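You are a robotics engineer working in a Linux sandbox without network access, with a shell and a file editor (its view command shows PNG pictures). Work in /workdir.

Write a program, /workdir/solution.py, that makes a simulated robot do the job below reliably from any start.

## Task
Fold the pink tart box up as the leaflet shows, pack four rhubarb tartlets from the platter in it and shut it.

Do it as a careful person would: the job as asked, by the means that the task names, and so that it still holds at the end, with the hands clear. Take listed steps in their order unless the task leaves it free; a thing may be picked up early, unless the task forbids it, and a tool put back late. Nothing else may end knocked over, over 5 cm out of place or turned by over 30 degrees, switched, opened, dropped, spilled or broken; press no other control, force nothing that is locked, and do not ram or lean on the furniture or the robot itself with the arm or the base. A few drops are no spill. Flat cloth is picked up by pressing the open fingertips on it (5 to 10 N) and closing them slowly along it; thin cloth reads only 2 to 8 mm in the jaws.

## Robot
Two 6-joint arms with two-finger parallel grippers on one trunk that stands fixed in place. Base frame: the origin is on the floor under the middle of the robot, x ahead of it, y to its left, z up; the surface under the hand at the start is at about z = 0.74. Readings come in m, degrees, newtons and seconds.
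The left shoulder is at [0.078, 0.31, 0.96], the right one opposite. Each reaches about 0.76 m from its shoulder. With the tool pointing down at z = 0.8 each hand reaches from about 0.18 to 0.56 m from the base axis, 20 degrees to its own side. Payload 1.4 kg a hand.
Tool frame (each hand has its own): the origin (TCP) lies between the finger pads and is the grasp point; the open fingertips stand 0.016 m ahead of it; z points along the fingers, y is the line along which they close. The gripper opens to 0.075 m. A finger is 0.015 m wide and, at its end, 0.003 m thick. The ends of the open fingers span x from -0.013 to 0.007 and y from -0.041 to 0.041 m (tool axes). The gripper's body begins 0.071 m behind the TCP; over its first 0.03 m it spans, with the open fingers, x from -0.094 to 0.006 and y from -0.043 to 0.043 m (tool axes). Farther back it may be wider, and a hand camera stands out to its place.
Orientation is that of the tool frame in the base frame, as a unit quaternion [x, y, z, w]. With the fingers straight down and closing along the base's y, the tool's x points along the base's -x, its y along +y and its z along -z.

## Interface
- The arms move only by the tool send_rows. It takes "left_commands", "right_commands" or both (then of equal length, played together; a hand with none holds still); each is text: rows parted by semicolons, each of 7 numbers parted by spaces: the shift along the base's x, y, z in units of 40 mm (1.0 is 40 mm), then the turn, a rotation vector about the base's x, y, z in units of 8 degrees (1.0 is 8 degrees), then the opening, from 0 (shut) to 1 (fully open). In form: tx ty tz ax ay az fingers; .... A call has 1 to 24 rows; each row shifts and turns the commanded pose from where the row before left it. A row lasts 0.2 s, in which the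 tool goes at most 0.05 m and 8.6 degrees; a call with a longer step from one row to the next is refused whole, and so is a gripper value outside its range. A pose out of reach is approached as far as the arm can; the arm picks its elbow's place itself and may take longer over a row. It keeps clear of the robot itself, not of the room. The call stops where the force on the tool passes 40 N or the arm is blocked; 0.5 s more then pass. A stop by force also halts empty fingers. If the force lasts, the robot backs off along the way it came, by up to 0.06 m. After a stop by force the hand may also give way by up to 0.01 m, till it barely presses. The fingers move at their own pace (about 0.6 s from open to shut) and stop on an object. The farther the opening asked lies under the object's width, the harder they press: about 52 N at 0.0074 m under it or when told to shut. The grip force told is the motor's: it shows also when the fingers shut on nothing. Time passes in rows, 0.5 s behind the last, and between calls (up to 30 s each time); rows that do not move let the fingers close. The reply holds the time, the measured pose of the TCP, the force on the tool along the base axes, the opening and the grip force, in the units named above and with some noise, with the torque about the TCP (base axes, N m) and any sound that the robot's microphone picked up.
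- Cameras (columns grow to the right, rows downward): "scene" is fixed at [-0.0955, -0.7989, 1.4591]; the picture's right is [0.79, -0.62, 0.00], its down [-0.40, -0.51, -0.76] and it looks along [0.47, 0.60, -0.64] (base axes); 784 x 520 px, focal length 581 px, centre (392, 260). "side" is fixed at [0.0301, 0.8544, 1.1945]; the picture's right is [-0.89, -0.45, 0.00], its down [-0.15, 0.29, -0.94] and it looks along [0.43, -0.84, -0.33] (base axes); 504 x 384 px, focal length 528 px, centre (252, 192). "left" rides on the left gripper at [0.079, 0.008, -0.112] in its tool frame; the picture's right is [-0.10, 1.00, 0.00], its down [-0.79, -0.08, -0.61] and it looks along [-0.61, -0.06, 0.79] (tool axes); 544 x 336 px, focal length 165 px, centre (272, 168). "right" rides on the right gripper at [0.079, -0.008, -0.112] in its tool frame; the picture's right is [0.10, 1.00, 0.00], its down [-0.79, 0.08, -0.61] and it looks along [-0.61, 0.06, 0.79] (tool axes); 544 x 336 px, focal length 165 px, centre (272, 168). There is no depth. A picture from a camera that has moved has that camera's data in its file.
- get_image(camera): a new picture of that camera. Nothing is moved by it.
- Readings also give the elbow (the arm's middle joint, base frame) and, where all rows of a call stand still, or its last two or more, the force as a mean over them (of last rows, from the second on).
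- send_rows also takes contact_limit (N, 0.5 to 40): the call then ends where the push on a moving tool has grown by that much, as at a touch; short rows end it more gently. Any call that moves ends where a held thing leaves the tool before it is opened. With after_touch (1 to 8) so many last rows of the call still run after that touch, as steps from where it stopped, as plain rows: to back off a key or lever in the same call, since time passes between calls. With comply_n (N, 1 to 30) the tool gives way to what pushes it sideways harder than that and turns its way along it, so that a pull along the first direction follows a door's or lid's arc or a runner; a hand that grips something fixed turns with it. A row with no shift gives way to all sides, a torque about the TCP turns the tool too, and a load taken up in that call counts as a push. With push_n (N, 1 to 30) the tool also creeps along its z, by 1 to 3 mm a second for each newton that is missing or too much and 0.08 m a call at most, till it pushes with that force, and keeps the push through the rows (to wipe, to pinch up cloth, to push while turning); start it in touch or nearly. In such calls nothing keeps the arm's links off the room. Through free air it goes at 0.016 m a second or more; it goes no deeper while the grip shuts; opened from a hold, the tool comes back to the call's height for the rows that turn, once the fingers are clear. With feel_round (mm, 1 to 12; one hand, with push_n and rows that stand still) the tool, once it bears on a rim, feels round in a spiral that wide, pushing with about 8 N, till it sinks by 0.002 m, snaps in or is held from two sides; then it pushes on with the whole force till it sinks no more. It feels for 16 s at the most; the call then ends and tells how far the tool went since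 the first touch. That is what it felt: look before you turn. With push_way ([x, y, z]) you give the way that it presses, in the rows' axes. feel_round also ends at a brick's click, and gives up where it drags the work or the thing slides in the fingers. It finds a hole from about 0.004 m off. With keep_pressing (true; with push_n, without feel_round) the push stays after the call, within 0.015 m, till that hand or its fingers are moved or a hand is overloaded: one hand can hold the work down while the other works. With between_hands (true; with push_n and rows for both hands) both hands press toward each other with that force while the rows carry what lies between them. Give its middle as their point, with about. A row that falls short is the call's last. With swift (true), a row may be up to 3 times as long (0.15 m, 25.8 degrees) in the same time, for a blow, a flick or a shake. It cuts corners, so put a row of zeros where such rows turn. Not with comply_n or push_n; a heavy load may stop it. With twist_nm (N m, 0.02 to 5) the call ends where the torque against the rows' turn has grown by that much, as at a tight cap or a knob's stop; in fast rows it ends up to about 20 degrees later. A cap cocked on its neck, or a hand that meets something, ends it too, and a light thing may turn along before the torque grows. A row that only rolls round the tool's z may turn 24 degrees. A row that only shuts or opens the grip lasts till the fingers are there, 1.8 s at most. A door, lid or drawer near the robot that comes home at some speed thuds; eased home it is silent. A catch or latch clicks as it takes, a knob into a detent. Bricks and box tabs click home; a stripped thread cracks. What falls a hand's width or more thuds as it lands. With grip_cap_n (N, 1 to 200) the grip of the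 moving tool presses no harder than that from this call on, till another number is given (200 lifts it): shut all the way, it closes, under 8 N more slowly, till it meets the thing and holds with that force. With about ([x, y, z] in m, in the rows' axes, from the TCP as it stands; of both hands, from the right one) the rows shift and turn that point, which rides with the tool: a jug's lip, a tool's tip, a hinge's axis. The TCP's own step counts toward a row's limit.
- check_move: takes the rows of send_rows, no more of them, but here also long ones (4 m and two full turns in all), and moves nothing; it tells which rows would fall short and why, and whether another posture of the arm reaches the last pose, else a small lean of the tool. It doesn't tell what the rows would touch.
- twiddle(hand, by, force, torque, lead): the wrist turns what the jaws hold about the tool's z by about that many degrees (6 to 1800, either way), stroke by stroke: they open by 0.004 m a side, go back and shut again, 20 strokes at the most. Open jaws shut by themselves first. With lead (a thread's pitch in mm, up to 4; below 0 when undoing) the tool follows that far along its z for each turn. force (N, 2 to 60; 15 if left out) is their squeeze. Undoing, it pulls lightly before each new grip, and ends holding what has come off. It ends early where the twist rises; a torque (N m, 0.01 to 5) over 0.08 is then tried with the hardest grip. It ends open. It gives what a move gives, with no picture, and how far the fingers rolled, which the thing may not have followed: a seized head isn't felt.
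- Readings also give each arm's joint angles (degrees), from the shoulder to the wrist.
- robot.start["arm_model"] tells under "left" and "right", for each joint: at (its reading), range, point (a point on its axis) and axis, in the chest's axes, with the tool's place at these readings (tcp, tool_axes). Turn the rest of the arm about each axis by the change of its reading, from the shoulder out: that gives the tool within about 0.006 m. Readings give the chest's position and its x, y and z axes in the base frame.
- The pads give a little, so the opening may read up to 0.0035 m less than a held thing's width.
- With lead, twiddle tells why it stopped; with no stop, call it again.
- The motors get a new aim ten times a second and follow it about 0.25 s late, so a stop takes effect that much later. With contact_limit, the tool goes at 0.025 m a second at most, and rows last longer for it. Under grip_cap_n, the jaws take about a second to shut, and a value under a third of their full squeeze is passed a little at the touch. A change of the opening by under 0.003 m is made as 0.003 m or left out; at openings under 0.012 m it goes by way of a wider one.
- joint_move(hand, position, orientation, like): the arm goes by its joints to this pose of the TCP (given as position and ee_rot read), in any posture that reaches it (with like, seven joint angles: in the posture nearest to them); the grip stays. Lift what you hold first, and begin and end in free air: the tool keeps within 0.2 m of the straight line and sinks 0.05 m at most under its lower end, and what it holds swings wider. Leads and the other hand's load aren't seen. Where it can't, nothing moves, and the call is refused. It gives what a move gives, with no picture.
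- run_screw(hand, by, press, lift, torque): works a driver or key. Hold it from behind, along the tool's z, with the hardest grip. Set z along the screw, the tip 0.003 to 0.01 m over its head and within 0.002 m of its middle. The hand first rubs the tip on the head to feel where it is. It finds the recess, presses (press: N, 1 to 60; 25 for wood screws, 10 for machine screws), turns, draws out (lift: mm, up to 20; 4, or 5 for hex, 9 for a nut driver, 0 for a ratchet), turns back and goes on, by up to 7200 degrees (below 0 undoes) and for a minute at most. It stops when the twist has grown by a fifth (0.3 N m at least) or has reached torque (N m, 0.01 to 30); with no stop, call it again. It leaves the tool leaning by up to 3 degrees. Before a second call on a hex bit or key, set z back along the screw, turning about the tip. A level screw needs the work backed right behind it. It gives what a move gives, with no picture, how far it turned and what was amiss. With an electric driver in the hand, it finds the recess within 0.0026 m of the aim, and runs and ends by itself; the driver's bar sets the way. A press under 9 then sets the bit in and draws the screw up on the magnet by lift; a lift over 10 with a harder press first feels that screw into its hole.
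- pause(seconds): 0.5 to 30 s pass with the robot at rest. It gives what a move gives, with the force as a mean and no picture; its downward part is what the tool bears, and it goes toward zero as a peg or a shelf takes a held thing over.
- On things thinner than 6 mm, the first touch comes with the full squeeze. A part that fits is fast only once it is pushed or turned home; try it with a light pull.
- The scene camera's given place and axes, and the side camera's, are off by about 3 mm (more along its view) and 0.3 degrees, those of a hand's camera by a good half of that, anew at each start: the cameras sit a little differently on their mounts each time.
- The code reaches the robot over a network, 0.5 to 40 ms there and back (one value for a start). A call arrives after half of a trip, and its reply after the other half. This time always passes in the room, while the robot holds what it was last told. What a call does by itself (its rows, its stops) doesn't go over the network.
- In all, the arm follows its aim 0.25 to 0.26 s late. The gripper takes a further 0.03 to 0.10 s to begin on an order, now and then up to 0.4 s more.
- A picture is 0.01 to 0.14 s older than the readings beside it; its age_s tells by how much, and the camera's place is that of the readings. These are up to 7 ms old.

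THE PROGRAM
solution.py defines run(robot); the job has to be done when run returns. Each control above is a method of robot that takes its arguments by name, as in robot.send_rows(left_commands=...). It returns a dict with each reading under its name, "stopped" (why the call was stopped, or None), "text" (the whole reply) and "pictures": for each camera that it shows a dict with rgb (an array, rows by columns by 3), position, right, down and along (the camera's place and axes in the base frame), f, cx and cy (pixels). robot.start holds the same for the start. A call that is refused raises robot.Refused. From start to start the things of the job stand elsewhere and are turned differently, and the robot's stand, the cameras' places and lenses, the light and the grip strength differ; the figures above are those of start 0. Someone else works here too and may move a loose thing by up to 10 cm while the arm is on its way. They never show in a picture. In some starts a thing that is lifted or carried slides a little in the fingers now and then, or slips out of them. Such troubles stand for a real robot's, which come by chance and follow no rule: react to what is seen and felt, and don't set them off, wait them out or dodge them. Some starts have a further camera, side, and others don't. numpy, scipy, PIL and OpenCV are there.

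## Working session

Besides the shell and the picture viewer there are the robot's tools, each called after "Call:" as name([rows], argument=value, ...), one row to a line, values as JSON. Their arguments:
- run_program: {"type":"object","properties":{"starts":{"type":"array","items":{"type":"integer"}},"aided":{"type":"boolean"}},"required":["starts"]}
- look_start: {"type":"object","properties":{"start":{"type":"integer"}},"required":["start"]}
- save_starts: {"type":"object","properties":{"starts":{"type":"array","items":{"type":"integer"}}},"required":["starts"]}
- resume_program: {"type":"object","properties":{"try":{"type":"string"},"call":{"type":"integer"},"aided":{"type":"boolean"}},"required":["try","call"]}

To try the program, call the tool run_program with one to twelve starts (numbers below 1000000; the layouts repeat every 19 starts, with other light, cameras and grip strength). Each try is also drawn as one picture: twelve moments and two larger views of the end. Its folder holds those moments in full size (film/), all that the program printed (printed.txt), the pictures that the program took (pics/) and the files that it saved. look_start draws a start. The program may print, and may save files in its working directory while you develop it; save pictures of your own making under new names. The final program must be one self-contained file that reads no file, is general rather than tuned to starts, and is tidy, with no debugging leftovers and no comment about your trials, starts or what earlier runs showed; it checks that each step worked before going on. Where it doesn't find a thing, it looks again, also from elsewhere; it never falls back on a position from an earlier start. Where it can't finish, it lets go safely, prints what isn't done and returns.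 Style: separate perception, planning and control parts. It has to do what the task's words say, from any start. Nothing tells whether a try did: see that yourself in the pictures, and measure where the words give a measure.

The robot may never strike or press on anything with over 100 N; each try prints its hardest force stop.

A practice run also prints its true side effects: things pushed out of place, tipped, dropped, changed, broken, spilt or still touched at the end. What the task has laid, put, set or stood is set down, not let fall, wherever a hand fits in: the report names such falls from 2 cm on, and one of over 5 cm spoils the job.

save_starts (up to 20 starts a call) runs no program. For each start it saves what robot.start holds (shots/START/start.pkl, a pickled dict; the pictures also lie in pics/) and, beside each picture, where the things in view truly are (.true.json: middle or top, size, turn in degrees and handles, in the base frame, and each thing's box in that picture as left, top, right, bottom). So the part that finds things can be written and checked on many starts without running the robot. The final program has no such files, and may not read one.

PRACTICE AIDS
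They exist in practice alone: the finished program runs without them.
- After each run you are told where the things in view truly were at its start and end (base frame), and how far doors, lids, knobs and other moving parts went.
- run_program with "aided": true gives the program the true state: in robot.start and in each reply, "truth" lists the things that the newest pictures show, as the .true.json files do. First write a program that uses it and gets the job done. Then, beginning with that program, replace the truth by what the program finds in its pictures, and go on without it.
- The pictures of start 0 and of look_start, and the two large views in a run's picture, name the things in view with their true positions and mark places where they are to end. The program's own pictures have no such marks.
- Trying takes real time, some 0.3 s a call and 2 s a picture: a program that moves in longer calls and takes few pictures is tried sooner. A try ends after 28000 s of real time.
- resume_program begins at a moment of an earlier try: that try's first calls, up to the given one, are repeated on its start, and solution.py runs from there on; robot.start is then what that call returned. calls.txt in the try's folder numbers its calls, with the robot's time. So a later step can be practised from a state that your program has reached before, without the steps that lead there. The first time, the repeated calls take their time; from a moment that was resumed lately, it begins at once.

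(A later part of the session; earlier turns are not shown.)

```bash
cd /workdir && cat src/e_plan.py src/e_plan2.py
```

```text
# =====================================================================================
# Planning
# =====================================================================================

DOWN = np.diag([-1.0, 1.0, -1.0])
PLATE_CENTRE, PLATE_HALF = np.array([0, 0, 0.87]), np.array([0.15, 0.43, 0.03])
FINGER_BALLS = np.count_nonzero(FINGER_SIDE)


class Stuck(Exception):
    """A step cannot be done as things stand."""


def joint_path(arm, start, end, speed=1.0):
    """A smooth line in joint space, one posture a row."""
    frames = arm.forward(np.linspace(start, end, 6))
    steps = np.array([difference(a, b) for a, b in zip(frames, frames[1:])])
    rows = 5 * max(length(steps[:, :3]).max() / 0.04, length(steps[:, 3:]).max() / 0.13) / speed
    pace = np.cumsum([0.5] + [1.0] * int(rows) + [0.5, 0.2])
    return [start + (end - start) * t for t in pace / pace[-1]]


def line(start, end, step=0.01, degrees=6.0):
    """Tool poses on a straight line, without the first."""
    change = difference(start, end)
    count = 1 + int(max(length(change[:3]) / step, np.degrees(length(change[3:])) / degrees))
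    return [moved(start, change * (i + 1) / count) for i in range(count)]


def tool_at(rotation, point, on_tool=(-0.0035, 0, TIP)):
    """The tool pose that puts a point of the tool on a point in space."""
    return pose(rotation, np.asarray(point) - rotation @ np.asarray(on_tool, float))


def backed(tool, distance):
    return shifted(tool, -distance * tool[:3, 2])


def upright_tool(closing):
    """Rotation of a tool that points down and closes along a level direction."""
    return np.array([np.cross(closing, -Z), closing, -Z]).T


def fingertip(rotation, width=0.0, toward=Z):
    """In the tool frame, the lower corner of the end of the finger on one side."""
    return np.array([-0.0035 - 0.0055 * np.clip(10 * rotation[2, 0], -1, 1),
                     np.sign(rotation[:, 1] @ toward) * width / 2, TIP])


def placed(x, y, yaw):
    return pose(turn(Z * yaw), [x, y, TABLE + CARD / 2])


class Stroke:
    """One way to do a step: the poses (box frame) that a hand has to reach."""
    kind = "grip"

    def __init__(self, side, cost=0.0, touches=(), **details):
        self.side, self.cost, self.touches = side, cost, list(touches)
        self.__dict__.update(details)

    def through(self, tools, width=FULL_OPEN, push=0.0):
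        """Set the poses, with the opening and the downward push at each."""
        self.tools = np.array(tools)
        self.width, self.push = (np.broadcast_to(value, len(self.tools)) for value in (width, push))
        return self


class Step:
    """The strokes that can do a step, and those with which the other hand can steady the box."""

    def __init__(self, angles, strokes, holders=None):
        self.strokes = clear_of_card(strokes, angles)
        self.holders = holders and clear_of_card(holders, angles)


def clear_of_card(strokes, angles):
    """The strokes in which the gripper meets no standing panel but those it is meant to."""
    frames = panel_frames(angles)
    standing = [n for n in NAMES if apply(frames[n], PANELS[n].outline)[:, 2].max() > 0.01]

    def clear(stroke):
        names = [n for n in standing if n not in stroke.touches]
        centres = gripper_centres(stroke.tools, stroke.width)
        return np.min(box_distance(centres, frames, names) - GRIPPER[:, 3]) > 0

    return [stroke for stroke in strokes if clear(stroke)]


def gap(balls, others):
    """Least distance between two sets of balls; the first may be a stack of sets."""
    (centres, radii), (other_centres, other_radii) = balls, others
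    squares = ((centres ** 2).sum(-1)[..., None] + (other_centres ** 2).sum(-1)
               - 2 * centres @ other_centres.T)
    return (np.sqrt(np.abs(squares)) - radii[:, None] - other_radii).min((-1, -2))


def merged(centres, radii):
    return centres.reshape(-1, 3), np.resize(radii, centres.size // 3)


class Planner:
    """Chooses strokes, places for the box and free paths. Room below 0 is too little."""
    PLACES = np.array(list(itertools.product(
        np.arange(0.28, 0.47, 0.02), np.arange(-0.39, -0.05, 0.03), np.radians(np.arange(-40, 33, 8)))))
    BORNE = np.array([(x, y, 0) for x in (-0.06, 0.06) for y in (0.08, -0.2)])
    SPARE = 0.35

    def __init__(self, tracker, table):
        self.tracker, self.table = tracker, table
        self.random = np.random.default_rng(0)

    def bodies(self, side, q, width):
        """An arm as balls: where it truly is, and where the robot's own keep-out takes it to be."""
        tracker = self.tracker
        return (tracker.arm(side).balls(q, width),
                tracker.arms[side].balls(q - tracker[side, "zero"], width))

    def room(self, side, q, width, beside=None, aim=False):
        """Spare distance of an arm from the robot, the table and what stands on it."""
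        true, read = self.bodies(side, q, width)
        centres, radii = read[0][..., 3:, :], read[1][3:]
        plate = length(np.maximum(np.abs(centres - PLATE_CENTRE) - PLATE_HALF, 0)) - 0.02
        rooms = [(np.minimum(plate, length(centres[..., :2]) - 0.06) - radii).min(-1)]
        if beside is not None:
            rooms.append(gap(read, beside[1]) - 0.008)
        if not aim:
            centres, radii = true
            rooms.append((self.table.distance(centres) - 0.01 - radii).min(-1))
            rooms.append((centres[..., 2] - radii)[..., :-FINGER_BALLS].min(-1) - TABLE - CARD)
            if beside is not None:
                rooms.append(gap(true, beside[0]) - 0.004)
        return np.min(rooms, 0)

    def aims(self, stroke, q):
        """The aims that give a stroke's push in its postures."""
        return q + self.tracker.arm(stroke.side).strain(q, -np.outer(stroke.push, Z))

    def rate(self, stroke, boxes, beside=None):
        """How comfortable (up to 1) a stroke is with the box at each of some poses."""
        q, margin = self.tracker.arm(stroke.side).solve(boxes[:, None] @ stroke.tools)
        score = np.minimum((margin.min(1) - 2) / 8, 1)
        score[np.abs(np.diff(q, axis=1)).max((1, 2), initial=0) > 2] = -9
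        fit = score > 0
        if fit.any():
            q = q[fit]
            room = self.room(stroke.side, q, stroke.width, beside)
            if stroke.push.any():
                room = np.minimum(
                    room, self.room(stroke.side, self.aims(stroke, q), stroke.width, beside, True))
            score[fit] = np.minimum(score[fit], room.min(1) / 0.015)
        return score

    def obstacle(self, side, q, aims, width):
        """An arm in some postures as one obstacle for the other."""
        return (merged(*self.bodies(side, q, width)[0]),
                merged(*self.bodies(side, np.array([q, aims]), width)[1]))

    def standing(self, hand):
        return self.obstacle(hand.side, hand.q, hand.q + hand.aim - hand.motors, hand.width)

    def sweep(self, stroke, box):
        q = self.tracker.arm(stroke.side).solve(box @ stroke.tools)[0]
        return self.obstacle(stroke.side, q, self.aims(stroke, q), stroke.width)

    def ranked(self, strokes, box, beside=None, spare=0.0):
        """The possible strokes, best first."""
        rates = [(self.rate(stroke, box[None], beside)[0], stroke) for stroke in strokes]
        return [s for rate, s in sorted(rates, key=lambda r: r[1].cost - r[0]) if rate > spare]

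    def choose(self, step, box, spare=0.0):
        """The best stroke of a step and its holder, or None."""
        strokes = self.ranked(step.strokes, box, spare=spare)
        if step.holders is None:
            return (strokes[0], None) if strokes else None
        holders = self.ranked(step.holders, box, spare=spare)
        for stroke in strokes[:10]:
            others = [holder for holder in holders if holder.side != stroke.side]
            for holder in self.ranked(others, box, self.sweep(stroke, box), spare):
                return stroke, holder
        return None

    def free_places(self):
        """The places (x, y, yaw) to which the box can slide, and what is bad about each."""
        now, frames = self.tracker["place"], panel_frames(self.tracker.angles)
        rim = np.vstack([apply(frames[name], RIMS[name][0][::6]) for name in NAMES])
        places = np.vstack([now, self.PLACES])
        ways = np.array([[placed(*p) for p in np.linspace(now, place, 6)] for place in places])
        clear = self.table.distance(apply(ways, rim)).min(-1)
        borne = self.table.support(apply(ways[:, -1], self.BORNE)).min(-1)
        free = (clear.min(1) >= min(clear[0, 0], 0.015) - 0.003) & (clear[:, -1] > 0.015) & (borne > -0.04)
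        free[0] = True
        cost = length((places - now) * (1, 1, 0.2)) - 25 * np.minimum(borne, 0)
        cost[1:] += 0.3
        return places[free], cost[free]

    def best_place(self, steps):
        """A pose of the box that suits the first step and, if it can, those that follow."""
        places, cost = self.free_places()
        boxes = np.array([placed(*place) for place in places])
        gains, parts = [], []
        for k, step in enumerate(steps):
            groups = [step.strokes, step.holders or []]
            rates = [np.reshape([self.rate(s, boxes) for s in group], (-1, len(boxes))) for group in groups]
            gain = np.zeros(len(boxes))
            for stroke, rate in zip(step.strokes, rates[0]):
                others = [holder.side != stroke.side for holder in groups[1]]
                if step.holders is not None:
                    rate = np.minimum(rate, rates[1][others].max(0, initial=0))
                gain = np.maximum(gain, (rate > self.SPARE) * (2 + rate - stroke.cost))
            gains.append((gain + 20 * (gain > 0) * (k == 0)) * 0.8 ** k)
            parts.append([list(zip(group, rate)) for group, rate in zip(groups, rates)])
        gains, checked = np.array(gains), set()
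        while True:
            score = (gains * np.cumprod(gains > 0, 0)).sum(0) - cost
            best = score.argmax()
            if gains[0, best] == 0:
                raise Stuck("there is no place on the table where the hands can do it")
            if best in checked:
                return boxes[best]
            checked.add(best)
            for k, step in enumerate(steps):
                if step.holders is not None and gains[:k + 1, best].all():
                    part = copy.copy(step)
                    part.strokes, part.holders = (
                        [s for s, rate in group if rate[best] > self.SPARE] for group in parts[k])
                    if not self.choose(part, boxes[best], self.SPARE):
                        gains[k] *= np.minimum(1, 0.9 + 2 * length((places - places[best]) * (1, 0.5, 0.15)))
                        gains[k, best] = 0

    def route(self, side, start, end, width, beside):
        """Postures to go by, on a way that keeps clear of everything."""
        arm, to_box, frames = self.tracker.arm(side), inverse(self.tracker.box), panel_frames(self.tracker.angles)

        def room(q):
            centres, radii = arm.balls(q, width)
            card = (box_distance(apply(to_box, centres), frames) - radii).min(-1)
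            low = (centres[..., 2] - radii).min(-1) - TABLE
            return np.min([self.room(side, q, width, beside) + 0.015, card, low], 0)

        need = min(0.025, room(start) - 0.003, room(end) - 0.003)
        if room(np.linspace(start, end, 30)).min() >= need:
            return [end]
        for spread in (0.15, 0.3, 0.5, 0.8):
            offsets = spread * (self.random.normal(size=(40, 1, 6)) * 0.6 + (0, -0.6, -0.3, 0.5, 0, 0))
            vias = np.linspace(start, end, 7)[[1, 5]] + offsets
            vias = np.clip(vias, arm.low + 0.1, arm.high - 0.1)
            legs = [(start, vias[:, 0]), (vias[:, 0], vias[:, 1]), (vias[:, 1], end)]
            q = np.concatenate([np.linspace(a, b, n) for (a, b), n in zip(legs, (8, 20, 8))])
            rooms = room(q)
            good = (rooms.min(0) >= need) & (np.abs(arm.solve(arm.forward(q))[0] - q).max((0, 2)) < 0.05)
            if good.any():
                score = 20 * np.minimum(rooms, 0.04).mean(0) - 0.3 * length(offsets[:, 0])
                return [*vias[np.where(good, score, -np.inf).argmax()], end]
        raise Stuck("no free way for the arm")


BITE = 0.024
PINCH_PUSH, PIN_PUSH = 26, 24


def hinge_grips(name, leans=(12, 24), places=(0, 0.025, -0.025)):
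    """Tool rotations and hinge points from which a panel with a level hinge is worked."""
    panel = ROLL if name == "inner" else PANELS[name]
    return [Stroke(side, 0.3 * (lean / leans[-1]) ** 2 + 2 * abs(along),
                   [n for n in NAMES if name in lineage(n)] + lineage(name), name=name, panel=panel,
                   rotation=turn_deg(panel.outward, lean) @ upright_tool(flip * panel.outward),
                   hinge=panel.pivot + along * np.abs(panel.axis))
            for side, flip, lean, along in itertools.product(
                SIDES, (1, -1), [0, *leans, *np.negative(leans)], places)]


def pinch_pose(stroke, tilt, width, inset):
    """The inner fingertip stands on the card, `inset` inside a panel's hinge."""
    panel = stroke.panel
    return tool_at(turn_deg(panel.axis, tilt) @ stroke.rotation,
                   stroke.hinge - inset * panel.outward + CARD / 2 * Z,
                   fingertip(stroke.rotation, width, -panel.outward))


def outer_pose(stroke, tilt, width, out, up=-CARD / 2):
    """The outer fingertip is `out` beyond a panel's hinge and `up` above it."""
    panel = stroke.panel
    return tool_at(turn_deg(panel.axis, tilt) @ stroke.rotation,
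                   stroke.hinge + out * panel.outward + up * Z,
                   fingertip(stroke.rotation, width, panel.outward))


def span_poses(stroke, tips):
    """Tool poses and openings for pairs of inner and outer fingertip places (out, up)."""
    inner, outer = np.swapaxes(tips, 0, 1)
    out, up = (outer - inner).T
    widths, tilts = np.hypot(out, up), np.degrees(np.arctan2(up, out))
    return np.array([outer_pose(stroke, *row) for row in np.c_[tilts, widths, outer]]), widths


def on_face(degrees, radius):
    """A point (out from the hinge, up) on the outer face of a panel."""
    return (radius * heading(degrees) + CARD / 2 * heading(degrees - 90))[:2]


def clasp_pose(stroke, degrees, bite=BITE, tilt=0.0):
    """Tool pose and opening with a raised panel's rim `bite` up the outer finger and the
    inner fingertip on its face."""
    panel, slant = stroke.panel, np.radians(degrees - tilt)
    rim = apply(about(stroke.hinge, panel.axis, degrees),
                stroke.hinge + panel.depth * panel.outward - CARD / 2 * Z)
    width = (bite * np.cos(slant) + CARD) / np.sin(slant)
    on_tool = fingertip(stroke.rotation, width, panel.outward) - bite * Z
    return tool_at(turn_deg(panel.axis, tilt) @ stroke.rotation, rim, on_tool), width


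def face_pose(stroke, degrees):
    """The jaws hold a panel flat between them."""
    return clasp_pose(stroke, degrees, BITE, degrees - 90)[0]


def pinch_step(angles, name):
    """Pinch a flat panel up and clasp it."""
    strokes = hinge_grips(name)
    for stroke in strokes:
        stroke.tilt = 48 if name == "inner" else 36
        down = outer_pose(stroke, -4, FULL_OPEN, stroke.panel.depth + 0.009)
        stroke.through([shifted(down, 0.07 * Z), down, pinch_pose(stroke, stroke.tilt, 0.05, 0),
                        face_pose(stroke, 90)],
                       [FULL_OPEN, FULL_OPEN, 0.06, 0.03], [0, PINCH_PUSH, PINCH_PUSH, 0])
    return Step(angles, strokes)


def crease_step(angles, name, degrees):
    """Clasp a raised panel and bend it past upright."""
    strokes = hinge_grips(name)
    for stroke in strokes:
        down, back = clasp_pose(stroke, 35)[0], face_pose(stroke, 82)
        stroke.through([shifted(down, 0.07 * Z), down, face_pose(stroke, degrees), backed(back, 0.06)],
                       [FULL_OPEN, FULL_OPEN, 0, 0.03])
    return Step(angles, strokes)


def flatten_step(angles, name, degrees):
    """One fingertip holds the card down while the other lays a standing panel over on it."""
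    strokes = hinge_grips(name)
    depth = PANELS[name].depth
    inner = np.array([-depth - 0.004, CARD / 2])
    outers = [inner + FULL_OPEN * heading(tilt)[:2] for tilt in (4, 12)]
    outers += [on_face(*point) for point in np.linspace((90, 0.55 * depth), (degrees, 0.7 * depth), 8)]
    for stroke in strokes:
        stroke.way, stroke.widths = span_poses(stroke, [(inner, outer) for outer in outers])
        stroke.through([shifted(stroke.way[0], 0.07 * Z), *stroke.way[[0, 5, -1]]],
                       stroke.widths[[0, 0, 5, -1]], [0, PIN_PUSH, PIN_PUSH, PIN_PUSH])
    return Step(angles, strokes)


def hold_strokes(name, degrees, places=(0, 0.05, -0.05)):
    """Take a standing panel by its faces."""
    strokes = hinge_grips(name, (20, 40), places)
    for stroke in strokes:
        grip = face_pose(stroke, degrees)
        stroke.through([backed(grip, 0.06), grip], [0.04, 0.01])
    return strokes


def pin_strokes(spots):
    """The shut fingertips hold card down on the table."""
    strokes = []
    for side, spot, yaw, lean in itertools.product(SIDES, spots, range(-90, 91, 30), (0, 25, 50)):
        rotation = turn_deg(Z, yaw) @ DOWN @ turn_deg(Y, -lean)
        down = tool_at(rotation, (*spot, CARD / 2), fingertip(rotation))
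        strokes.append(Stroke(side, 0.004 * lean, kind="pin").through(
            [shifted(down, 0.075 * Z), down], 0, [0, PIN_PUSH]))
    return strokes


def ear_seat(wall, degrees, angles):
    """The spot on a back ear's upper edge on which a fingertip holds its side wall."""
    ear = f"{wall} back ear"
    return apply(panel_frames({wall: degrees, ear: angles[ear]})[ear], 0.13 * PANELS[wall].outward - 0.135 * Y)


def straddle_strokes(angles):
    """The open fingertips stand on both back ears, which keeps both side walls upright."""
    near, far = (ear_seat(wall, 92, angles) for wall in ("near", "far"))
    strokes = []
    for side, flip, lean in itertools.product(SIDES, (1, -1), (8, 16)):
        rotation = turn_deg(X, lean) @ upright_tool(flip * unit((far - near) * (1, 1, 0)))
        down = tool_at(rotation, (near + far) / 2)
        strokes.append(Stroke(side, lean / 60, ["near back ear", "far back ear"], kind="straddle").through(
            [shifted(down, 0.06 * Z), down], FULL_OPEN, [0, 18]))
    return strokes


def ear_pose(stroke, degrees):
    return panel_frames({stroke.wall: stroke.upright, stroke.name: degrees})[stroke.name] @ stroke.grip


def ear_step(angles, name):
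    """Take an ear from above by its faces and twist it in."""
    ear, strokes = PANELS[name], []
    wall = PANELS[ear.parent]
    spot = wall.pivot + 0.023 * wall.outward + (EAR_Y + 0.033) * ear.outward
    for side, flip, upright, lean, degrees in itertools.product(
            SIDES, (1, -1), (86, 80), (0, 12, -12), (144, 128)):
        rotation = np.array([np.cross(flip * Z, -wall.outward), flip * Z, -wall.outward]).T
        stroke = Stroke(side, abs(lean) / 60 + (144 - degrees) / 40, lineage(name), name=name,
                        wall=ear.parent, upright=upright, degrees=degrees,
                        grip=tool_at(turn_deg(Z, lean) @ rotation, spot, (-0.008, 0, TIP)))
        tools = [ear_pose(stroke, a) for a in np.linspace(max(angles[name], -12), degrees, 5)]
        strokes.append(stroke.through([backed(tools[0], 0.05), *tools, backed(tools[2], 0.06)], 0.03))
    other = "far" if ear.parent == "near" else "near"
    places = [0.055] + [0.12] * bool(angles[f"{other} front ear"] < 8)
    return Step(angles, strokes, hold_strokes(other, angles[other] + 3, places)
                + hold_strokes("inner", slope_of("inner", angles) + 3, (0, 0.06, -0.06)))


# Angles of the front wall and of the roll on it while the hand that holds the roll lifts both.
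FRONT_LIFT = [(0, 68), (14, 70), (28, 64), (40, 54), (20, 60)]
# Ways of the outer fingertip (tilt, distance out from the hinge, height): from under the
# front wall till that stands, and from behind the half-raised wall till that stands.
FRONT_SHOVE = [(-45, 0.085, 0.08), (-45, 0.075, 0.009), (-45, 0.04, 0.01), (-45, 0.027, 0.022),
               (-45, 0.014, 0.032), (-45, 0.001, 0.035), (-45, 0.035, 0.035), (-45, 0.085, 0.08)]
FRONT_PUSH = [(-6, 0.052, 0.11), (-6, 0.052, 0.034), (-6, 0.02, 0.034), (-12, 0.003, 0.034),
              (-52, 0.002, 0.035)]
# The inner fingertip rolls the inner wall in: its direction, the distance of the inner
# fingertip from the fold, and the height of the outer one.
FRONT_ROLL = [(150, 0.04, 0.035), (175, 0.039, 0.034), (200, 0.037, 0.032), (225, 0.034, 0.029),
              (250, 0.031, 0.026)]


def lift_step(angles):
    """Lift the front wall by the inner wall and push it upright from below."""
    strokes, front = hinge_grips("inner", (15, 30), (0,)), PANELS["front"]
    for stroke in strokes:
        lift = [about(front.pivot, front.axis, wall) @ face_pose(stroke, roll) for wall, roll in FRONT_LIFT]
        stroke.lift = np.array([backed(lift[0], 0.05), *lift, backed(lift[-1], 0.05)])
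        stroke.panel, stroke.hinge = front, front.pivot
        stroke.shove = np.array([outer_pose(stroke, tilt, FULL_OPEN, *at) for tilt, *at in FRONT_SHOVE])
        stroke.through([*stroke.lift, *stroke.shove], 0.05)
    return Step(angles, strokes, pin_strokes([(0, -0.03)]))


def roll_step(angles):
    """Push the front wall upright and roll the inner wall in over the ears."""
    strokes, front = hinge_grips("front", (15, 30), (0,)), PANELS["front"]
    fold = np.array([-0.001, INNER_Y - END_Y - 0.001])
    for stroke in strokes:
        stroke.shove = np.array([outer_pose(stroke, tilt, FULL_OPEN, *at) for tilt, *at in FRONT_PUSH])
        stroke.roll, stroke.widths = span_poses(stroke, [
            (fold + on_face(angle, radius), on_face(90, height)) for angle, radius, height in FRONT_ROLL])
        stroke.through([*stroke.shove, *stroke.roll], 0.05)
        stroke.touches += ["near front ear", "far front ear"]
    return Step(angles, strokes, straddle_strokes(angles))
```

```bash
cd /workdir && cat src/a_geometry.py src/b_arm.py src/c_box.py src/f_control.py
```

```text
"""Fold the pink tart box, pack four tartlets in it and shut it."""
import copy
import itertools
import re

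import cv2
import numpy as np
from scipy.spatial.transform import Rotation

# =====================================================================================
# Geometry and models
# =====================================================================================

X, Y, Z = np.eye(3)


def unit(v):
    v = np.asarray(v, float)
    return v / (np.linalg.norm(v, axis=-1, keepdims=True) + 1e-12)


def length(v):
    return np.linalg.norm(v, axis=-1)


def turn(vector):
    """Rotation matrix of a rotation vector (radians)."""
    return cv2.Rodrigues(np.asarray(vector, float))[0]


def turn_deg(axis, degrees):
    return turn(unit(axis) * np.radians(degrees))


def turn_vector(matrix):
    return Rotation.from_matrix(matrix[:3, :3]).as_rotvec()


def pose(rotation=None, position=(0, 0, 0)):
    result = np.eye(4)
    if rotation is not None:
        result[:3, :3] = rotation
    result[:3, 3] = position
    return result


def inverse(frame):
    return pose(frame[:3, :3].T, -frame[:3, :3].T @ frame[:3, 3])


def apply(frames, points):
    """Map one point, or rows of points, by a pose or by each of a stack of poses."""
    points = np.asarray(points, float)
    if points.ndim == 1:
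        return frames[..., :3, :3] @ points + frames[..., :3, 3]
    return points @ np.swapaxes(frames[..., :3, :3], -1, -2) + frames[..., None, :3, 3]


def shifted(frame, shift):
    return pose(frame[:3, :3], frame[:3, 3] + shift)


def about(point, axis, degrees):
    """The motion that turns about a line; many angles give a stack of motions."""
    (x, y, z), angle = unit(axis), np.radians(degrees)[..., None, None]
    screw = np.array([[0, -z, y, 0], [z, 0, -x, 0], [-y, x, 0, 0], [0, 0, 0, 0]])
    screw[:3, 3] = -screw[:3, :3] @ point
    return np.eye(4) + np.sin(angle) * screw + (1 - np.cos(angle)) * (screw @ screw)


def difference(a, b):
    """Shift and rotation vector that lead from pose a to pose b."""
    return np.r_[b[:3, 3] - a[:3, 3], turn_vector(b[:3, :3] @ a[:3, :3].T)]


def moved(frame, step):
    return pose(turn(step[3:]) @ frame[:3, :3], frame[:3, 3] + step[:3])


def heading(degrees):
    return np.array([np.cos(np.radians(degrees)), np.sin(np.radians(degrees)), 0.0])


class Arm:
    """Kinematics of one arm, from the robot's own arm model. Angles are in radians."""
    JOINTS = [0, 1, 3, 4, 5, 6]
    SQUARE = np.radians([0, 0, 90, 90, 90, 0])
    STIFFNESS = np.array([80, 80, 80, 10, 10, 10.0])

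    def __init__(self, model, chest):
        self.low, self.high = np.radians(model["range"])[self.JOINTS].T
        self.zero = np.radians(model["at"])[self.JOINTS]
        self.points = apply(chest, model["point"])[self.JOINTS]
        self.axes = unit(np.array(model["axis"])[self.JOINTS] @ chest[:3, :3].T)
        axes = Rotation.from_matrix(np.array(model["tool_axes"]).T).as_matrix()
        self.tool = chest @ pose(axes, model["tcp"])
        self.stand = np.eye(4)
        self.tool, self.points, self.axes = self.chain(self.SQUARE)
        self.zero = self.SQUARE
        self.wrist = np.r_[self.points[5, :2], self.points[4, 2]]

    def displaced(self, motion, offsets):
        """This arm on a displaced stand, its joints off their readings by `offsets`."""
        arm = copy.copy(self)
        arm.stand = motion
        arm.low, arm.high = self.low + np.maximum(offsets, 0), self.high + np.minimum(offsets, 0)
        return arm

    def links(self, q):
        """Motion of each link from the square posture; q may be a stack of postures."""
        motions = [self.stand]
        for j in range(6):
            angle = np.degrees(q[..., j] - self.zero[j])
            motions.append(motions[-1] @ about(self.points[j], self.axes[j], angle))
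        return motions[1:]

    def forward(self, q):
        return self.links(q)[5] @ self.tool

    def chain(self, q):
        """Tool pose, and a point and the axis of each joint."""
        links = self.links(q)
        return (links[5] @ self.tool, np.array([apply(m, p) for m, p in zip(links, self.points)]),
                np.array([m[:3, :3] @ a for m, a in zip(links, self.axes)]))

    def jacobian(self, q):
        tool, points, axes = self.chain(q)
        return tool, np.vstack([np.cross(axes, tool[:3, 3] - points).T, axes.T])

    def solve(self, tools):
        """Postures for tool poses, and the degrees left to the nearest limit (< 0: none)."""
        motion = inverse(self.stand) @ tools @ inverse(self.tool)
        foot, shoulder, elbow, knuckle = self.points[:4]
        wrist = apply(motion, self.wrist) - foot
        azimuth = np.arctan2(wrist[..., 1], wrist[..., 0])
        m = about(foot, Z, -np.degrees(azimuth)) @ motion
        pitch = np.arctan2(m[..., 0, 2], m[..., 2, 2])
        sway = -np.arcsin(np.clip(m[..., 1, 2], -1, 1))
        roll = np.arctan2(m[..., 1, 0], m[..., 1, 1])
        upper, fore, last = length([elbow - shoulder, knuckle - elbow, self.wrist - knuckle])
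        out = length(wrist[..., :2]) + last * np.sin(pitch) - (shoulder - foot)[0]
        up = wrist[..., 2] + last * np.cos(pitch) - (shoulder - foot)[2]
        span, rise = np.hypot(out, up), np.arctan2(up, out)
        first, second = (np.arccos(np.clip((a * a + span ** 2 - b * b) / (2 * a * span), -1, 1))
                         for a, b in ((upper, fore), (fore, upper)))
        lean = np.pi / 2 - rise - first
        dip = second - rise + np.arcsin((knuckle - elbow)[2] / fore)
        q = self.SQUARE + np.stack([azimuth * self.axes[0, 2], lean, dip - lean, pitch - dip,
                                    sway * self.axes[4, 0], roll * self.axes[5, 2]], -1)
        stretch = first + second - 0.2 - 10 * np.maximum(0, span - upper - fore)
        return q, np.degrees(np.minimum(np.minimum(q - self.low, self.high - q).min(-1), stretch))

    def weight_torques(self, q):
        """Rough torque (N m) of the arm's own weight on each joint."""
        tool, points, axes = self.chain(q)
        centres = [points[0], points[1:3].mean(0), points[2:4].mean(0), points[4],
                   points[5] - 0.03 * tool[:3, 2], points[5] + 0.05 * tool[:3, 2]]
        weights = np.array([0, 14, 10, 4.5, 4, 8.0])
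        levers = [weights[j:] @ (centres[j:] - points[j]) for j in range(6)]
        return (axes * np.cross(levers, -Z)).sum(1)

    def strain(self, q, force):
        """How far the aim has to lie beyond a posture for the fingertips to push with a force."""
        links = self.links(q)
        tip = apply(links[5] @ self.tool, TIP * Z)
        torques = [(m[..., :3, :3] @ axis * np.cross(tip - apply(m, point), force)).sum(-1)
                   for m, point, axis in zip(links, self.points, self.axes)]
        return np.stack(torques, -1) / self.STIFFNESS

    def balls(self, q, width):
        """Centres and radii of balls that cover the arm and its gripper."""
        links = self.links(q)
        shoulder, elbow, knuckle = self.points[1:4]
        crook, motor = elbow + (0.05, 0, 0.055), self.wrist + 0.06 * X
        parts = [(1, beads(shoulder, elbow, 0.05, 0.055, 6)),
                 (2, beads(crook, knuckle, 0.045, 0.04, 6)),
                 (3, beads(self.wrist - 0.01 * X, motor, 0.038, 0.038, 3)),
                 (3, beads(knuckle, motor + 0.03 * Z, 0.03, 0.03, 2))]
        parts = [(apply(links[j], b[:, :3]), b[:, 3]) for j, b in parts]
        parts.append((gripper_centres(links[5] @ self.tool, width), GRIPPER[:, 3]))
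        return np.concatenate([c for c, _ in parts], -2), np.concatenate([r for _, r in parts])


def beads(start, end, first_radius, last_radius, count):
    return np.linspace([*start, first_radius], [*end, last_radius], count)


def gripper_balls():
    """The shut gripper as balls in the tool frame, and the finger (-1, 0, 1) of each."""
    body = np.vstack(
        [beads((-0.044, 0, -0.135), (-0.044, 0, -0.11), 0.033, 0.033, 2),
         beads((0.0, 0, -0.128), (0.055, 0, -0.123), 0.014, 0.014, 3),
         [(0.085, 0, -0.12, 0.024)]]
        + [beads((x, -0.034, -0.074), (x, 0.034, -0.074), 0.018, 0.018, 3)
           for x in (-0.081, -0.044, -0.008)])
    finger = np.vstack(
        [beads((0.0, 0.002, 0.0145), (-0.007, 0.002, 0.0145), 0.002, 0.002, 2),
         beads((-0.001, 0.003, 0.006), (-0.004, 0.012, -0.044), 0.004, 0.012, 5),
         beads((-0.013, 0.003, 0.006), (-0.05, 0.011, -0.042), 0.004, 0.011, 5),
         [(-0.083, 0.014, -0.06, 0.013)]])
    balls = np.vstack([body, finger, finger * (1, -1, 1, 1)])
    return balls, np.repeat([0, 1, -1], [len(body), len(finger), len(finger)])


def gripper_centres(tools, width):
    return apply(tools, GRIPPER[:, :3] + np.multiply.outer(width, np.outer(FINGER_SIDE, Y / 2)))


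GRIPPER, FINGER_SIDE = gripper_balls()
FULL_OPEN = 0.075
TIP = 0.016

# The die-cut of the box. Box frame: origin in the middle of the floor panel, y toward the
# rolled front wall, z up. The "near" side is at -x, the "far" side at +x.
CARD = 0.003
WALL = 0.0505
SIDE_X, EAR_Y, END_Y = 0.0865, 0.0882, 0.0916
TOP_Y, INNER_Y, TAB_Y = 0.1418, 0.1487, 0.1965
WING_X, WING_EDGE, FLAP_Y, FLAP_EDGE = 0.0825, 0.1228, 0.3145, 0.3555


class Panel:
    """A stiff convex piece of the blank; a positive angle folds it up and inward."""

    def __init__(self, parent, pivot, outward, outline):
        self.parent = parent
        self.pivot = np.array([*pivot, 0.0])
        self.outward = np.array([*outward, 0.0])
        self.axis = np.cross(self.outward, Z)
        outline = np.array(outline, float)
        if cv2.contourArea(outline.astype(np.float32), oriented=True) < 0:
            outline = outline[::-1]
        self.outline = np.c_[outline, np.zeros(len(outline))]
        self.edges = np.roll(self.outline, -1, 0) - self.outline
        self.normals = np.cross(unit(self.edges), Z)
        self.offsets = (self.normals * self.outline).sum(1)
        self.depth = ((self.outline - self.pivot) @ self.outward).max()

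    def outside_by(self, points):
        return (points @ self.normals.T - self.offsets).max(-1)


def die_cut():
    def both(half):
        return half + [(-x, y) for x, y in reversed(half)]

    rim = SIDE_X + WALL
    panels = {
        "floor": Panel(None, (0, 0), (1, 0), both([(SIDE_X, -END_Y), (SIDE_X, END_Y)])),
        "front": Panel("floor", (0, END_Y), (0, 1), both([(SIDE_X, END_Y), (SIDE_X, TOP_Y)])),
        "top": Panel("front", (0, TOP_Y), (0, 1), both([(0.0833, TOP_Y), (0.0833, INNER_Y)])),
        "inner": Panel("top", (0, INNER_Y), (0, 1), both([(0.0833, INNER_Y), (0.0818, TAB_Y)])),
        "back": Panel("floor", (0, -END_Y), (0, -1), both([(SIDE_X, -END_Y), (SIDE_X, -TOP_Y)])),
        "lid": Panel("back", (0, -TOP_Y), (0, -1), both([(WING_X, -TOP_Y), (WING_X, -FLAP_Y)])),
        "flap": Panel("lid", (0, -FLAP_Y), (0, -1), both([(0.0765, -FLAP_Y), (0.066, -FLAP_EDGE)])),
    }
    for name, s in (("near", -1), ("far", 1)):
        def mirrored(points):
            return [(s * x, y) for x, y in points]

        panels[name] = Panel("floor", (s * SIDE_X, 0), (s, 0), mirrored(
            [(SIDE_X, -EAR_Y), (rim, -EAR_Y), (rim, EAR_Y), (SIDE_X, EAR_Y)]))
        for end, e, tip in (("front", 1, 0.1472), ("back", -1, 0.1447)):
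            panels[f"{name} {end} ear"] = Panel(name, (s * 0.112, e * EAR_Y), (0, e), mirrored(
                [(0.0888, e * EAR_Y), (0.135, e * EAR_Y), (0.135, e * (tip - 0.02)),
                 (0.1255, e * tip), (0.0888, e * tip)]))
        panels[f"{name} wing"] = Panel("lid", (s * WING_X, -0.228), (s, 0), mirrored(
            [(WING_X, -0.1465), (0.0963, -0.1548), (0.1089, -0.1687), (WING_EDGE, -0.194),
             (WING_EDGE, -0.291), (WING_X, -0.307)]))
    return panels


PANELS = die_cut()
NAMES = list(PANELS)
# The inner wall with the narrow top strip, whose two creases bend like one.
ROLL = Panel("front", (0, TOP_Y + 0.002), (0, 1), PANELS["inner"].outline[:, :2])


def rest_angle(degrees):
    """Where a crease comes to rest after it has been held at an angle."""
    return 0.645 * (degrees - 12)


def lineage(name):
    """The creases between a panel and the floor."""
    return [] if name == "floor" else [name] + lineage(PANELS[name].parent)


def slope_of(name, angles):
    """How far a panel with a level hinge is turned up from the table."""
    return sum(angles[n] for n in lineage(name) if PANELS[n].axis @ PANELS[name].axis > 0.5)


def panel_frames(angles):
    """For each panel, the map from the flat blank to the box frame."""
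    frames = {"floor": np.eye(4)}
    for name in NAMES[1:]:
        panel = PANELS[name]
        frames[name] = frames[panel.parent] @ about(panel.pivot, panel.axis, angles.get(name, 0))
    return frames


def box_distance(points, frames, names=NAMES):
    """Distance of points (box frame) from the card."""
    result = np.inf
    for name in names:
        local = apply(inverse(frames[name]), points)
        beside = np.maximum(PANELS[name].outside_by(local), 0)
        result = np.minimum(result, np.hypot(beside, local[..., 2]))
    return result - CARD / 2


# =====================================================================================
# Control
# =====================================================================================

ROW_TIME = 0.2
WRIST_DELAY = np.array([0, 0, 0, 0.1, 0.1, 0.1])


class Hand:
    """One arm: its readings, its aim, and how far friction keeps each joint from its aim."""

    def __init__(self, side, tracker, reply):
        self.side, self.tracker, self.model = side, tracker, tracker.arms[side]
        self.motors, self.direction = None, np.zeros(6)
        self.read(reply)
        self.aim = self.motors.copy()
        self.lead = np.zeros(6)
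        self.friction = np.radians([[0.27, 1.45, 0.95, 1.0, 0.95, 0.8]] * 2)
        self.opening = self.width
        self.goal = self.q
        self.holding = None
        self.extra = np.zeros(6)

    def read(self, reply):
        side = self.side
        motors = np.radians(reply[f"{side}_joint angles"])[Arm.JOINTS]
        tool, jac = self.model.jacobian(motors)
        rest = np.array(reply[f"{side}_position"]) - tool[:3, 3]
        motors += jac[:3].T @ np.linalg.solve(jac[:3] @ jac[:3].T + 0.04 * np.eye(3), rest)
        if self.motors is not None:
            change = motors - self.motors
            change[np.abs(change) < np.radians(0.12)] = 0
            self.direction = np.clip(self.direction + change / np.radians(0.2), -1, 1)
            self.tracker.arm_moved(side, change)
        self.motors = motors
        self.width = reply[f"{side}_gripper_width"]
        self.force = np.array(reply[f"{side}_ft_force"])

    @property
    def arm(self):
        return self.tracker.arm(self.side)

    @property
    def q(self):
        return self.motors + self.tracker.joint_error(self.side, self.motors, self.direction)

    @property
    def pose(self):
        return self.arm.forward(self.q)

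    @property
    def target(self):
        return self.arm.forward(self.goal)

    def aims(self, path, pushes=None):
        """Motor aims that make the arm follow true joint angles and push with given forces."""
        result, before = [], self.goal
        for k, q in enumerate(path):
            change, before = q - before, q
            moving = np.abs(change) > np.radians(0.04)
            self.lead = np.where(moving, np.sign(change), self.lead)
            push = np.zeros(3) if pushes is None else pushes[k]
            lead, load = self.lead * (length(push) < 8), self.arm.strain(q, push)
            drag = np.where(lead > 0, self.friction[0], self.friction[1]) * lead
            ahead = (path[k + 1] - q) / ROW_TIME * WRIST_DELAY if k + 1 < len(path) else 0
            result.append(q - self.tracker.joint_error(self.side, q, lead) + drag + load + ahead)
        self.goal = path[-1]
        return result

    def learn_friction(self):
        """After a free move, the distance of each joint from its aim is its friction."""
        lag = (self.aim - self.motors) * self.lead
        for j in np.flatnonzero(self.lead * self.direction > 0.5):
            row = 0 if self.lead[j] > 0 else 1
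            self.friction[row, j] += 0.4 * (np.clip(lag[j], -0.003, 0.045) - self.friction[row, j])

    def rows(self, aims, openings):
        rows = []
        for aim, opening in zip(aims, openings):
            step = difference(self.model.forward(self.aim), self.model.forward(aim))
            values = [*step[:3] / 0.04, *np.degrees(step[3:]) / 8, min(1, opening / FULL_OPEN)]
            rows.append(" ".join(f"{v:.5f}" for v in values))
            self.aim, self.opening = aim, opening
        return ";".join(rows)


class Rig:
    """Both arms and the cameras."""

    def __init__(self, robot):
        self.robot = robot
        start = robot.start
        chest = pose(np.array(start["chest axes"]).T, np.round(start["chest position"], 3))
        self.tracker = Tracker({s: Arm(start["arm_model"][s], chest) for s in SIDES})
        self.hands = {side: Hand(side, self.tracker, start) for side in SIDES}
        self.reply = start

    def picture(self, name, data=None):
        data = data or self.robot.get_image(camera=name)["pictures"][name]
        picture = Picture(data)
        picture.name = name
        picture.joints = {s: (h.motors.copy(), h.direction.copy()) for s, h in self.hands.items()}
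        picture.widths = {s: h.width for s, h in self.hands.items()}
        return picture

    def send(self, hand, aims, opening=None, tries=3, **options):
        """Send motor aims, one a row; long steps are split. False if the arm was stopped."""
        openings = np.broadcast_to(hand.opening if opening is None else opening, len(aims))
        steps, before = [], hand.aim
        for aim, width in zip(aims, openings):
            aim = np.clip(aim, hand.model.low + 0.005, hand.model.high - 0.005)
            step = difference(hand.model.forward(before), hand.model.forward(aim))
            count = 1 + int(max(np.linalg.norm(step[:3]) / 0.048, np.linalg.norm(step[3:]) / 0.145))
            steps += [(before + (aim - before) * (i + 1) / count, width) for i in range(count)]
            before = aim
        for first in range(0, len(steps), 24):
            rows = hand.rows(*zip(*steps[first:first + 24]))
            self.reply = self.robot.send_rows(**{f"{hand.side}_commands": rows}, **options)
            for each in self.hands.values():
                each.read(self.reply)
            stop = self.reply["stopped"] or ""
            if stop or "out of reach" in self.reply["text"]:
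                hand.aim, hand.goal = hand.motors.copy(), hand.q
                other = self.other(hand)
                if stop:
                    kept, other.aim = other.aim, other.motors.copy()
                    if other.holding and tries:
                        self.send(other, [kept], tries=0)
                row = re.search(r"row (\d+)", stop)
                if row and tries > 1 and "force" not in stop:
                    left = steps[first + int(row[1]) - ("held thing" in stop):]
                    return bool(left) and self.send(hand, *zip(*left), tries - 1, **options)
                return False
        return True

    def follow(self, hand, path, opening=None, pushes=None, rest=0, firmly=False, **options):
        if not firmly:
            hand.extra = np.zeros(6)
        aims = [aim + hand.extra for aim in hand.aims(path, pushes)]
        openings = list(np.broadcast_to(hand.opening if opening is None else opening, len(aims)))
        done = self.send(hand, aims + aims[-1:] * rest, openings + openings[-1:] * rest, **options)
        hand.goal = path[-1] if done else hand.q
        return done

    def settle(self, hand, goal, tolerance=0.0018, tries=4):
        """Work the fingertips in free air up to a pose; the sticky big joints move least."""
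        for _ in range(tries):
            hand.learn_friction()
            tool, jac = hand.arm.jacobian(hand.q)
            error = apply(goal, TIP * Z) - apply(tool, TIP * Z)
            if np.linalg.norm(error) < tolerance:
                break
            hand.goal = hand.q
            if np.linalg.norm(error) > 0.007:
                target = hand.arm.solve(goal)[0]
            else:
                ease = np.array([0.3, 0, 0.6, 1, 1, 0])
                step = ease * (jac[:3].T @ np.linalg.solve(
                    jac[:3] * ease @ jac[:3].T + 3e-4 * np.eye(3), error))
                target = hand.q + step * (np.abs(step) > np.radians(0.08))
            self.nudge(hand, target - hand.q)
        hand.goal = hand.q

    def nudge(self, hand, change):
        lead = np.where(change != 0, np.sign(change), hand.lead)
        fresh = hand.motors + change + np.where(lead > 0, *hand.friction) * lead
        self.send(hand, [np.where(change != 0, fresh, hand.aim)] * 2)
        hand.lead = lead

    def glide(self, hand, tools, opening=None, push=None, step=0.01, degrees=6.0, **options):
        """Straight lines through poses, with one opening and push for all or one for each."""
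        tools = np.reshape(tools, (-1, 4, 4))
        pushes = np.broadcast_to(0.0 if push is None else push, (len(tools), 3))
        legs = [line(a, b, step, degrees) for a, b in zip([hand.target, *tools], tools)]
        counts = [len(leg) for leg in legs]
        path, margin = hand.arm.solve(np.concatenate(legs))
        if margin.min() < -12:
            raise Stuck(f"the {hand.side} hand does not reach")
        path = np.clip(path, hand.arm.low, hand.arm.high)
        if np.ndim(opening):
            before = [hand.opening, *opening]
            opening = np.concatenate([np.linspace(a, b, n + 1)[1:] * (b > 0)
                                      for a, b, n in zip(before, opening, counts)])
        return self.follow(hand, path, opening, np.repeat(pushes, counts, 0), **options)

    def insist(self, hand, tool, opening=None, push=None, most=14, tolerance=0.004, tries=2):
        """Reach a pose against a springy load by aiming beyond it, with `most` newtons."""
        for _ in range(tries):
            if not self.glide(hand, tool, opening, push, firmly=True):
                return False
            hand.extra = hand.extra + hand.goal - hand.q
            jacobian = hand.arm.jacobian(hand.q)[1]
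            force = np.linalg.lstsq(jacobian[:3].T, hand.extra * Arm.STIFFNESS, rcond=None)[0]
            hand.extra *= min(1, most / (length(force) + 1e-9))
            if length(apply(hand.pose, TIP * Z) - apply(tool, TIP * Z)) < tolerance:
                return True
        return False

    def grip(self, hand, opening, rows=2, **options):
        return self.send(hand, [hand.aim] * rows, opening, **options)

    def wait(self, seconds):
        self.reply = self.robot.pause(seconds=seconds)
        for hand in self.hands.values():
            hand.read(self.reply)

    def other(self, hand):
        return self.hands[SIDES[1 - SIDES.index(hand.side)]]
```

Call:
resume_program(try="runs/048_start16", call=270, aided=true)

```text
start 16: the program ran to its end; ended at 610 s after 68 calls; force stops 0; side effects: none; picture: runs/058_start16/film.png
truly, at the start (base frame, m): pink tart box middle [0.365, -0.046, 0.741], turned -169.0 degrees; rhubarb tartlet middle [0.386, 0.232, 0.76], turned -79.0 degrees; pink tart box inside top [0.365, -0.047, 0.743], turned -169.0 degrees; rhubarb tartlet middle [0.37, 0.319, 0.76], turned -42.0 degrees; rhubarb tartlet middle [0.294, 0.215, 0.76], turned -5.0 degrees; rhubarb tartlet middle [0.278, 0.302, 0.76], turned 32.0 degrees; pink tart box right front ear middle [0.233, 0.049, 0.741], turned to -0.0 degrees (shut 90.0, open 0.0); pink tart box front wall middle [0.343, 0.069, 0.741], turned to -0.0 degrees (shut 90.0, open 0.0); pink tart box wall top middle [0.338, 0.097, 0.741], turned to -0.0 degrees (shut 90.0, open 0.0); pink tart box inner wall middle [0.333, 0.124, 0.741], turned to 0.0 degrees (shut 90.0, open 0.0); pink tart box right side middle [0.255, -0.066, 0.741], turned to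 0.0 degrees (shut 90.0, open 0.0); platter middle [0.332, 0.267, 0.744], turned 101.0 degrees; pink tart box left front ear middle [0.453, 0.09, 0.741], turned to -0.0 degrees (shut 90.0, open 0.0); pink tart box left side middle [0.474, -0.025, 0.741], turned to 0.0 degrees (shut 90.0, open 0.0); pink tart box right back ear middle [0.276, -0.18, 0.741], turned to 0.0 degrees (shut 90.0, open 0.0); pink tart box back wall middle [0.386, -0.161, 0.741], turned to -0.0 degrees (shut 90.0, open 0.0)
truly, at the end (base frame, m): pink tart box middle [0.405, -0.167, 0.742], turned -164.0 degrees; rhubarb tartlet middle [0.386, 0.232, 0.76], turned -79.0 degrees; pink tart box inside top [0.406, -0.168, 0.743], turned -164.0 degrees; rhubarb tartlet middle [0.37, 0.319, 0.76], turned -42.0 degrees; rhubarb tartlet middle [0.294, 0.215, 0.76], turned -5.0 degrees; rhubarb tartlet middle [0.278, 0.302, 0.76], turned 32.0 degrees; pink tart box left front ear middle [0.44, -0.052, 0.772], turned to 65.6 degrees (shut 90.0, open 0.0); pink tart box right front ear middle [0.319, -0.095, 0.772], turned to 80.9 degrees (shut 90.0, open 0.0); pink tart box inner wall middle [0.36, -0.014, 0.771], turned to 53.8 degrees (shut 90.0, open 0.0); pink tart box front wall middle [0.372, -0.055, 0.745], turned to 7.9 degrees (shut 90.0, open 0.0); pink tart box wall top middle [0.364, -0.028, 0.749], turned to 0.8 degrees (shut 90.0, open 0.0); pink tart box left back ear middle [0.495, -0.239, 0.772], turned to 76.1 degrees (shut 90.0, open 0.0); pink tart box right back ear middle [0.37, -0.275, 0.771], turned to 77.5 degrees (shut 90.0, open 0.0); pink tart box back wall middle [0.438, -0.279, 0.742], turned to -0.0 degrees (shut 90.0, open 0.0); pink tart box left side middle [0.494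, -0.14, 0.766], turned to 77.2 degrees (shut 90.0, open 0.0); pink tart box right side middle [0.318, -0.192, 0.766], turned to 78.8 degrees (shut 90.0, open 0.0)
truly, parts that move: pink tart box right front ear turns from 90 (shut) to 0 (open) degrees: -0 at the start, -0 to 84.8 on the way, 80.9 at the end; pink tart box front wall turns from 90 (shut) to 0 (open) degrees: -0 at the start, -0 to 42 on the way, 7.9 at the end; pink tart box wall top turns from 90 (shut) to 0 (open) degrees: -0 at the start, -0 to 7.7 on the way, 0.8 at the end; pink tart box inner wall turns from 90 (shut) to 0 (open) degrees: 0 at the start, 0 to 102.4 on the way, 53.8 at the end; pink tart box right side turns from 90 (shut) to 0 (open) degrees: 0 at the start, 0 to 92 on the way, 78.8 at the end; pink tart box left front ear turns from 90 (shut) to 0 (open) degrees: -0 at the start, -0 to 81.9 on the way, 65.6 at the end; pink tart box left side turns from 90 (shut) to 0 (open) degrees: 0 at the start, 0 to 92 on the way, 77.2 at the end; pink tart box right back ear turns from 90 (shut) to 0 (open) degrees: 0 at the start, 0 to 81.8 on the way, 77.5 at the end
L0.6 275 held 2,-28,1 t0.1 w0.0 F1,-1,22 g45 b-1,-1,0 in=63
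L0.2 283 lift -2,132,62 t4.5 w2.0 F-3,3,-3 g59 b0,2,0 in=50 fr=42
L0.2 292 shove 9,103,38 t-37.0 w75.1 F-4,17,5 g0 b-1,-7,1 in=102 top=8 fr=10
L0.4 294 free 5,158,107 t-45.5 w75.1 F1,-2,-1 g0 b0,3,0 in=63 top=3 fr=20
L0.5 CHECKPOINT lifted call 297 t 560.7
L0.3 302 held -84,42,36 t-0.8 w2.0 F-1,1,2 g59 b3,1,0 N=90 fr=15
L0.4 307 on ears 1,-94,43 t-0.4 w75.1 F2,0,3 g0 b0,-1,0 F=89
308 squared -1,-93,42 t-0.2 w74.8 F3,0,15 g0 b0,-1,0 fr=14
L0.4 310 free -89,90,88 t-0.7 w29.9 F1,-2,0 g0 b0,2,0 FB=80 fr=10
L0.2 314 pushed 6,38,40 t-16.0 w74.5 F3,-4,0 g0 b0,1,0 NB=80 NF=83
315 tilted -2,69,55 t-51.9 w74.5 F1,0,0 g0 b0,1,0 FB=78 fr=8 in=54 top=1
CHECKPOINT shoved call 315 t 593.5
317 roll 1,68,54 t-50.6 w56.0 F-2,1,0 g0 b0,1,0
319 roll 4,57,57 t-36.9 w49.0 F-2,1,0 g0 b0,1,0
321 roll 4,57,42 t-22.8 w38.9 F-3,3,1 g0 b0,1,0
323 roll 4,55,33 t-13.7 w27.8 F-2,4,-1 g0 b0,1,0 NB=79
325 roll 5,62,29 t-11.1 w14.8 F-3,4,1 g0 b-1,1,0 fr=10 NF=85
327 shut 5,61,29 t-11.1 w0.0 F-2,3,-1 g46 b-1,1,0
CHECKPOINT shut call 327 t 602.3
329 rock 2,86,3 t-5.1 w0.0 F2,-5,7 g45 b-1,1,0 fr=-0 FF=76 FB=76 N=92 F=92
331 rock -3,93,-2 t-8.0 w0.0 F2,-5,9 g46 b-1,1,0 FF=70
333 rock -2,95,-1 t2.0 w0.0 F-3,3,5 g45 b-1,1,0 FF=67
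L0.3 335 free 9,85,95 t-0.2 w40.0 F-1,3,0 g0 b2,2,0 FF=61
L0.5 CHECKPOINT rolled call 338 t 610.5
```

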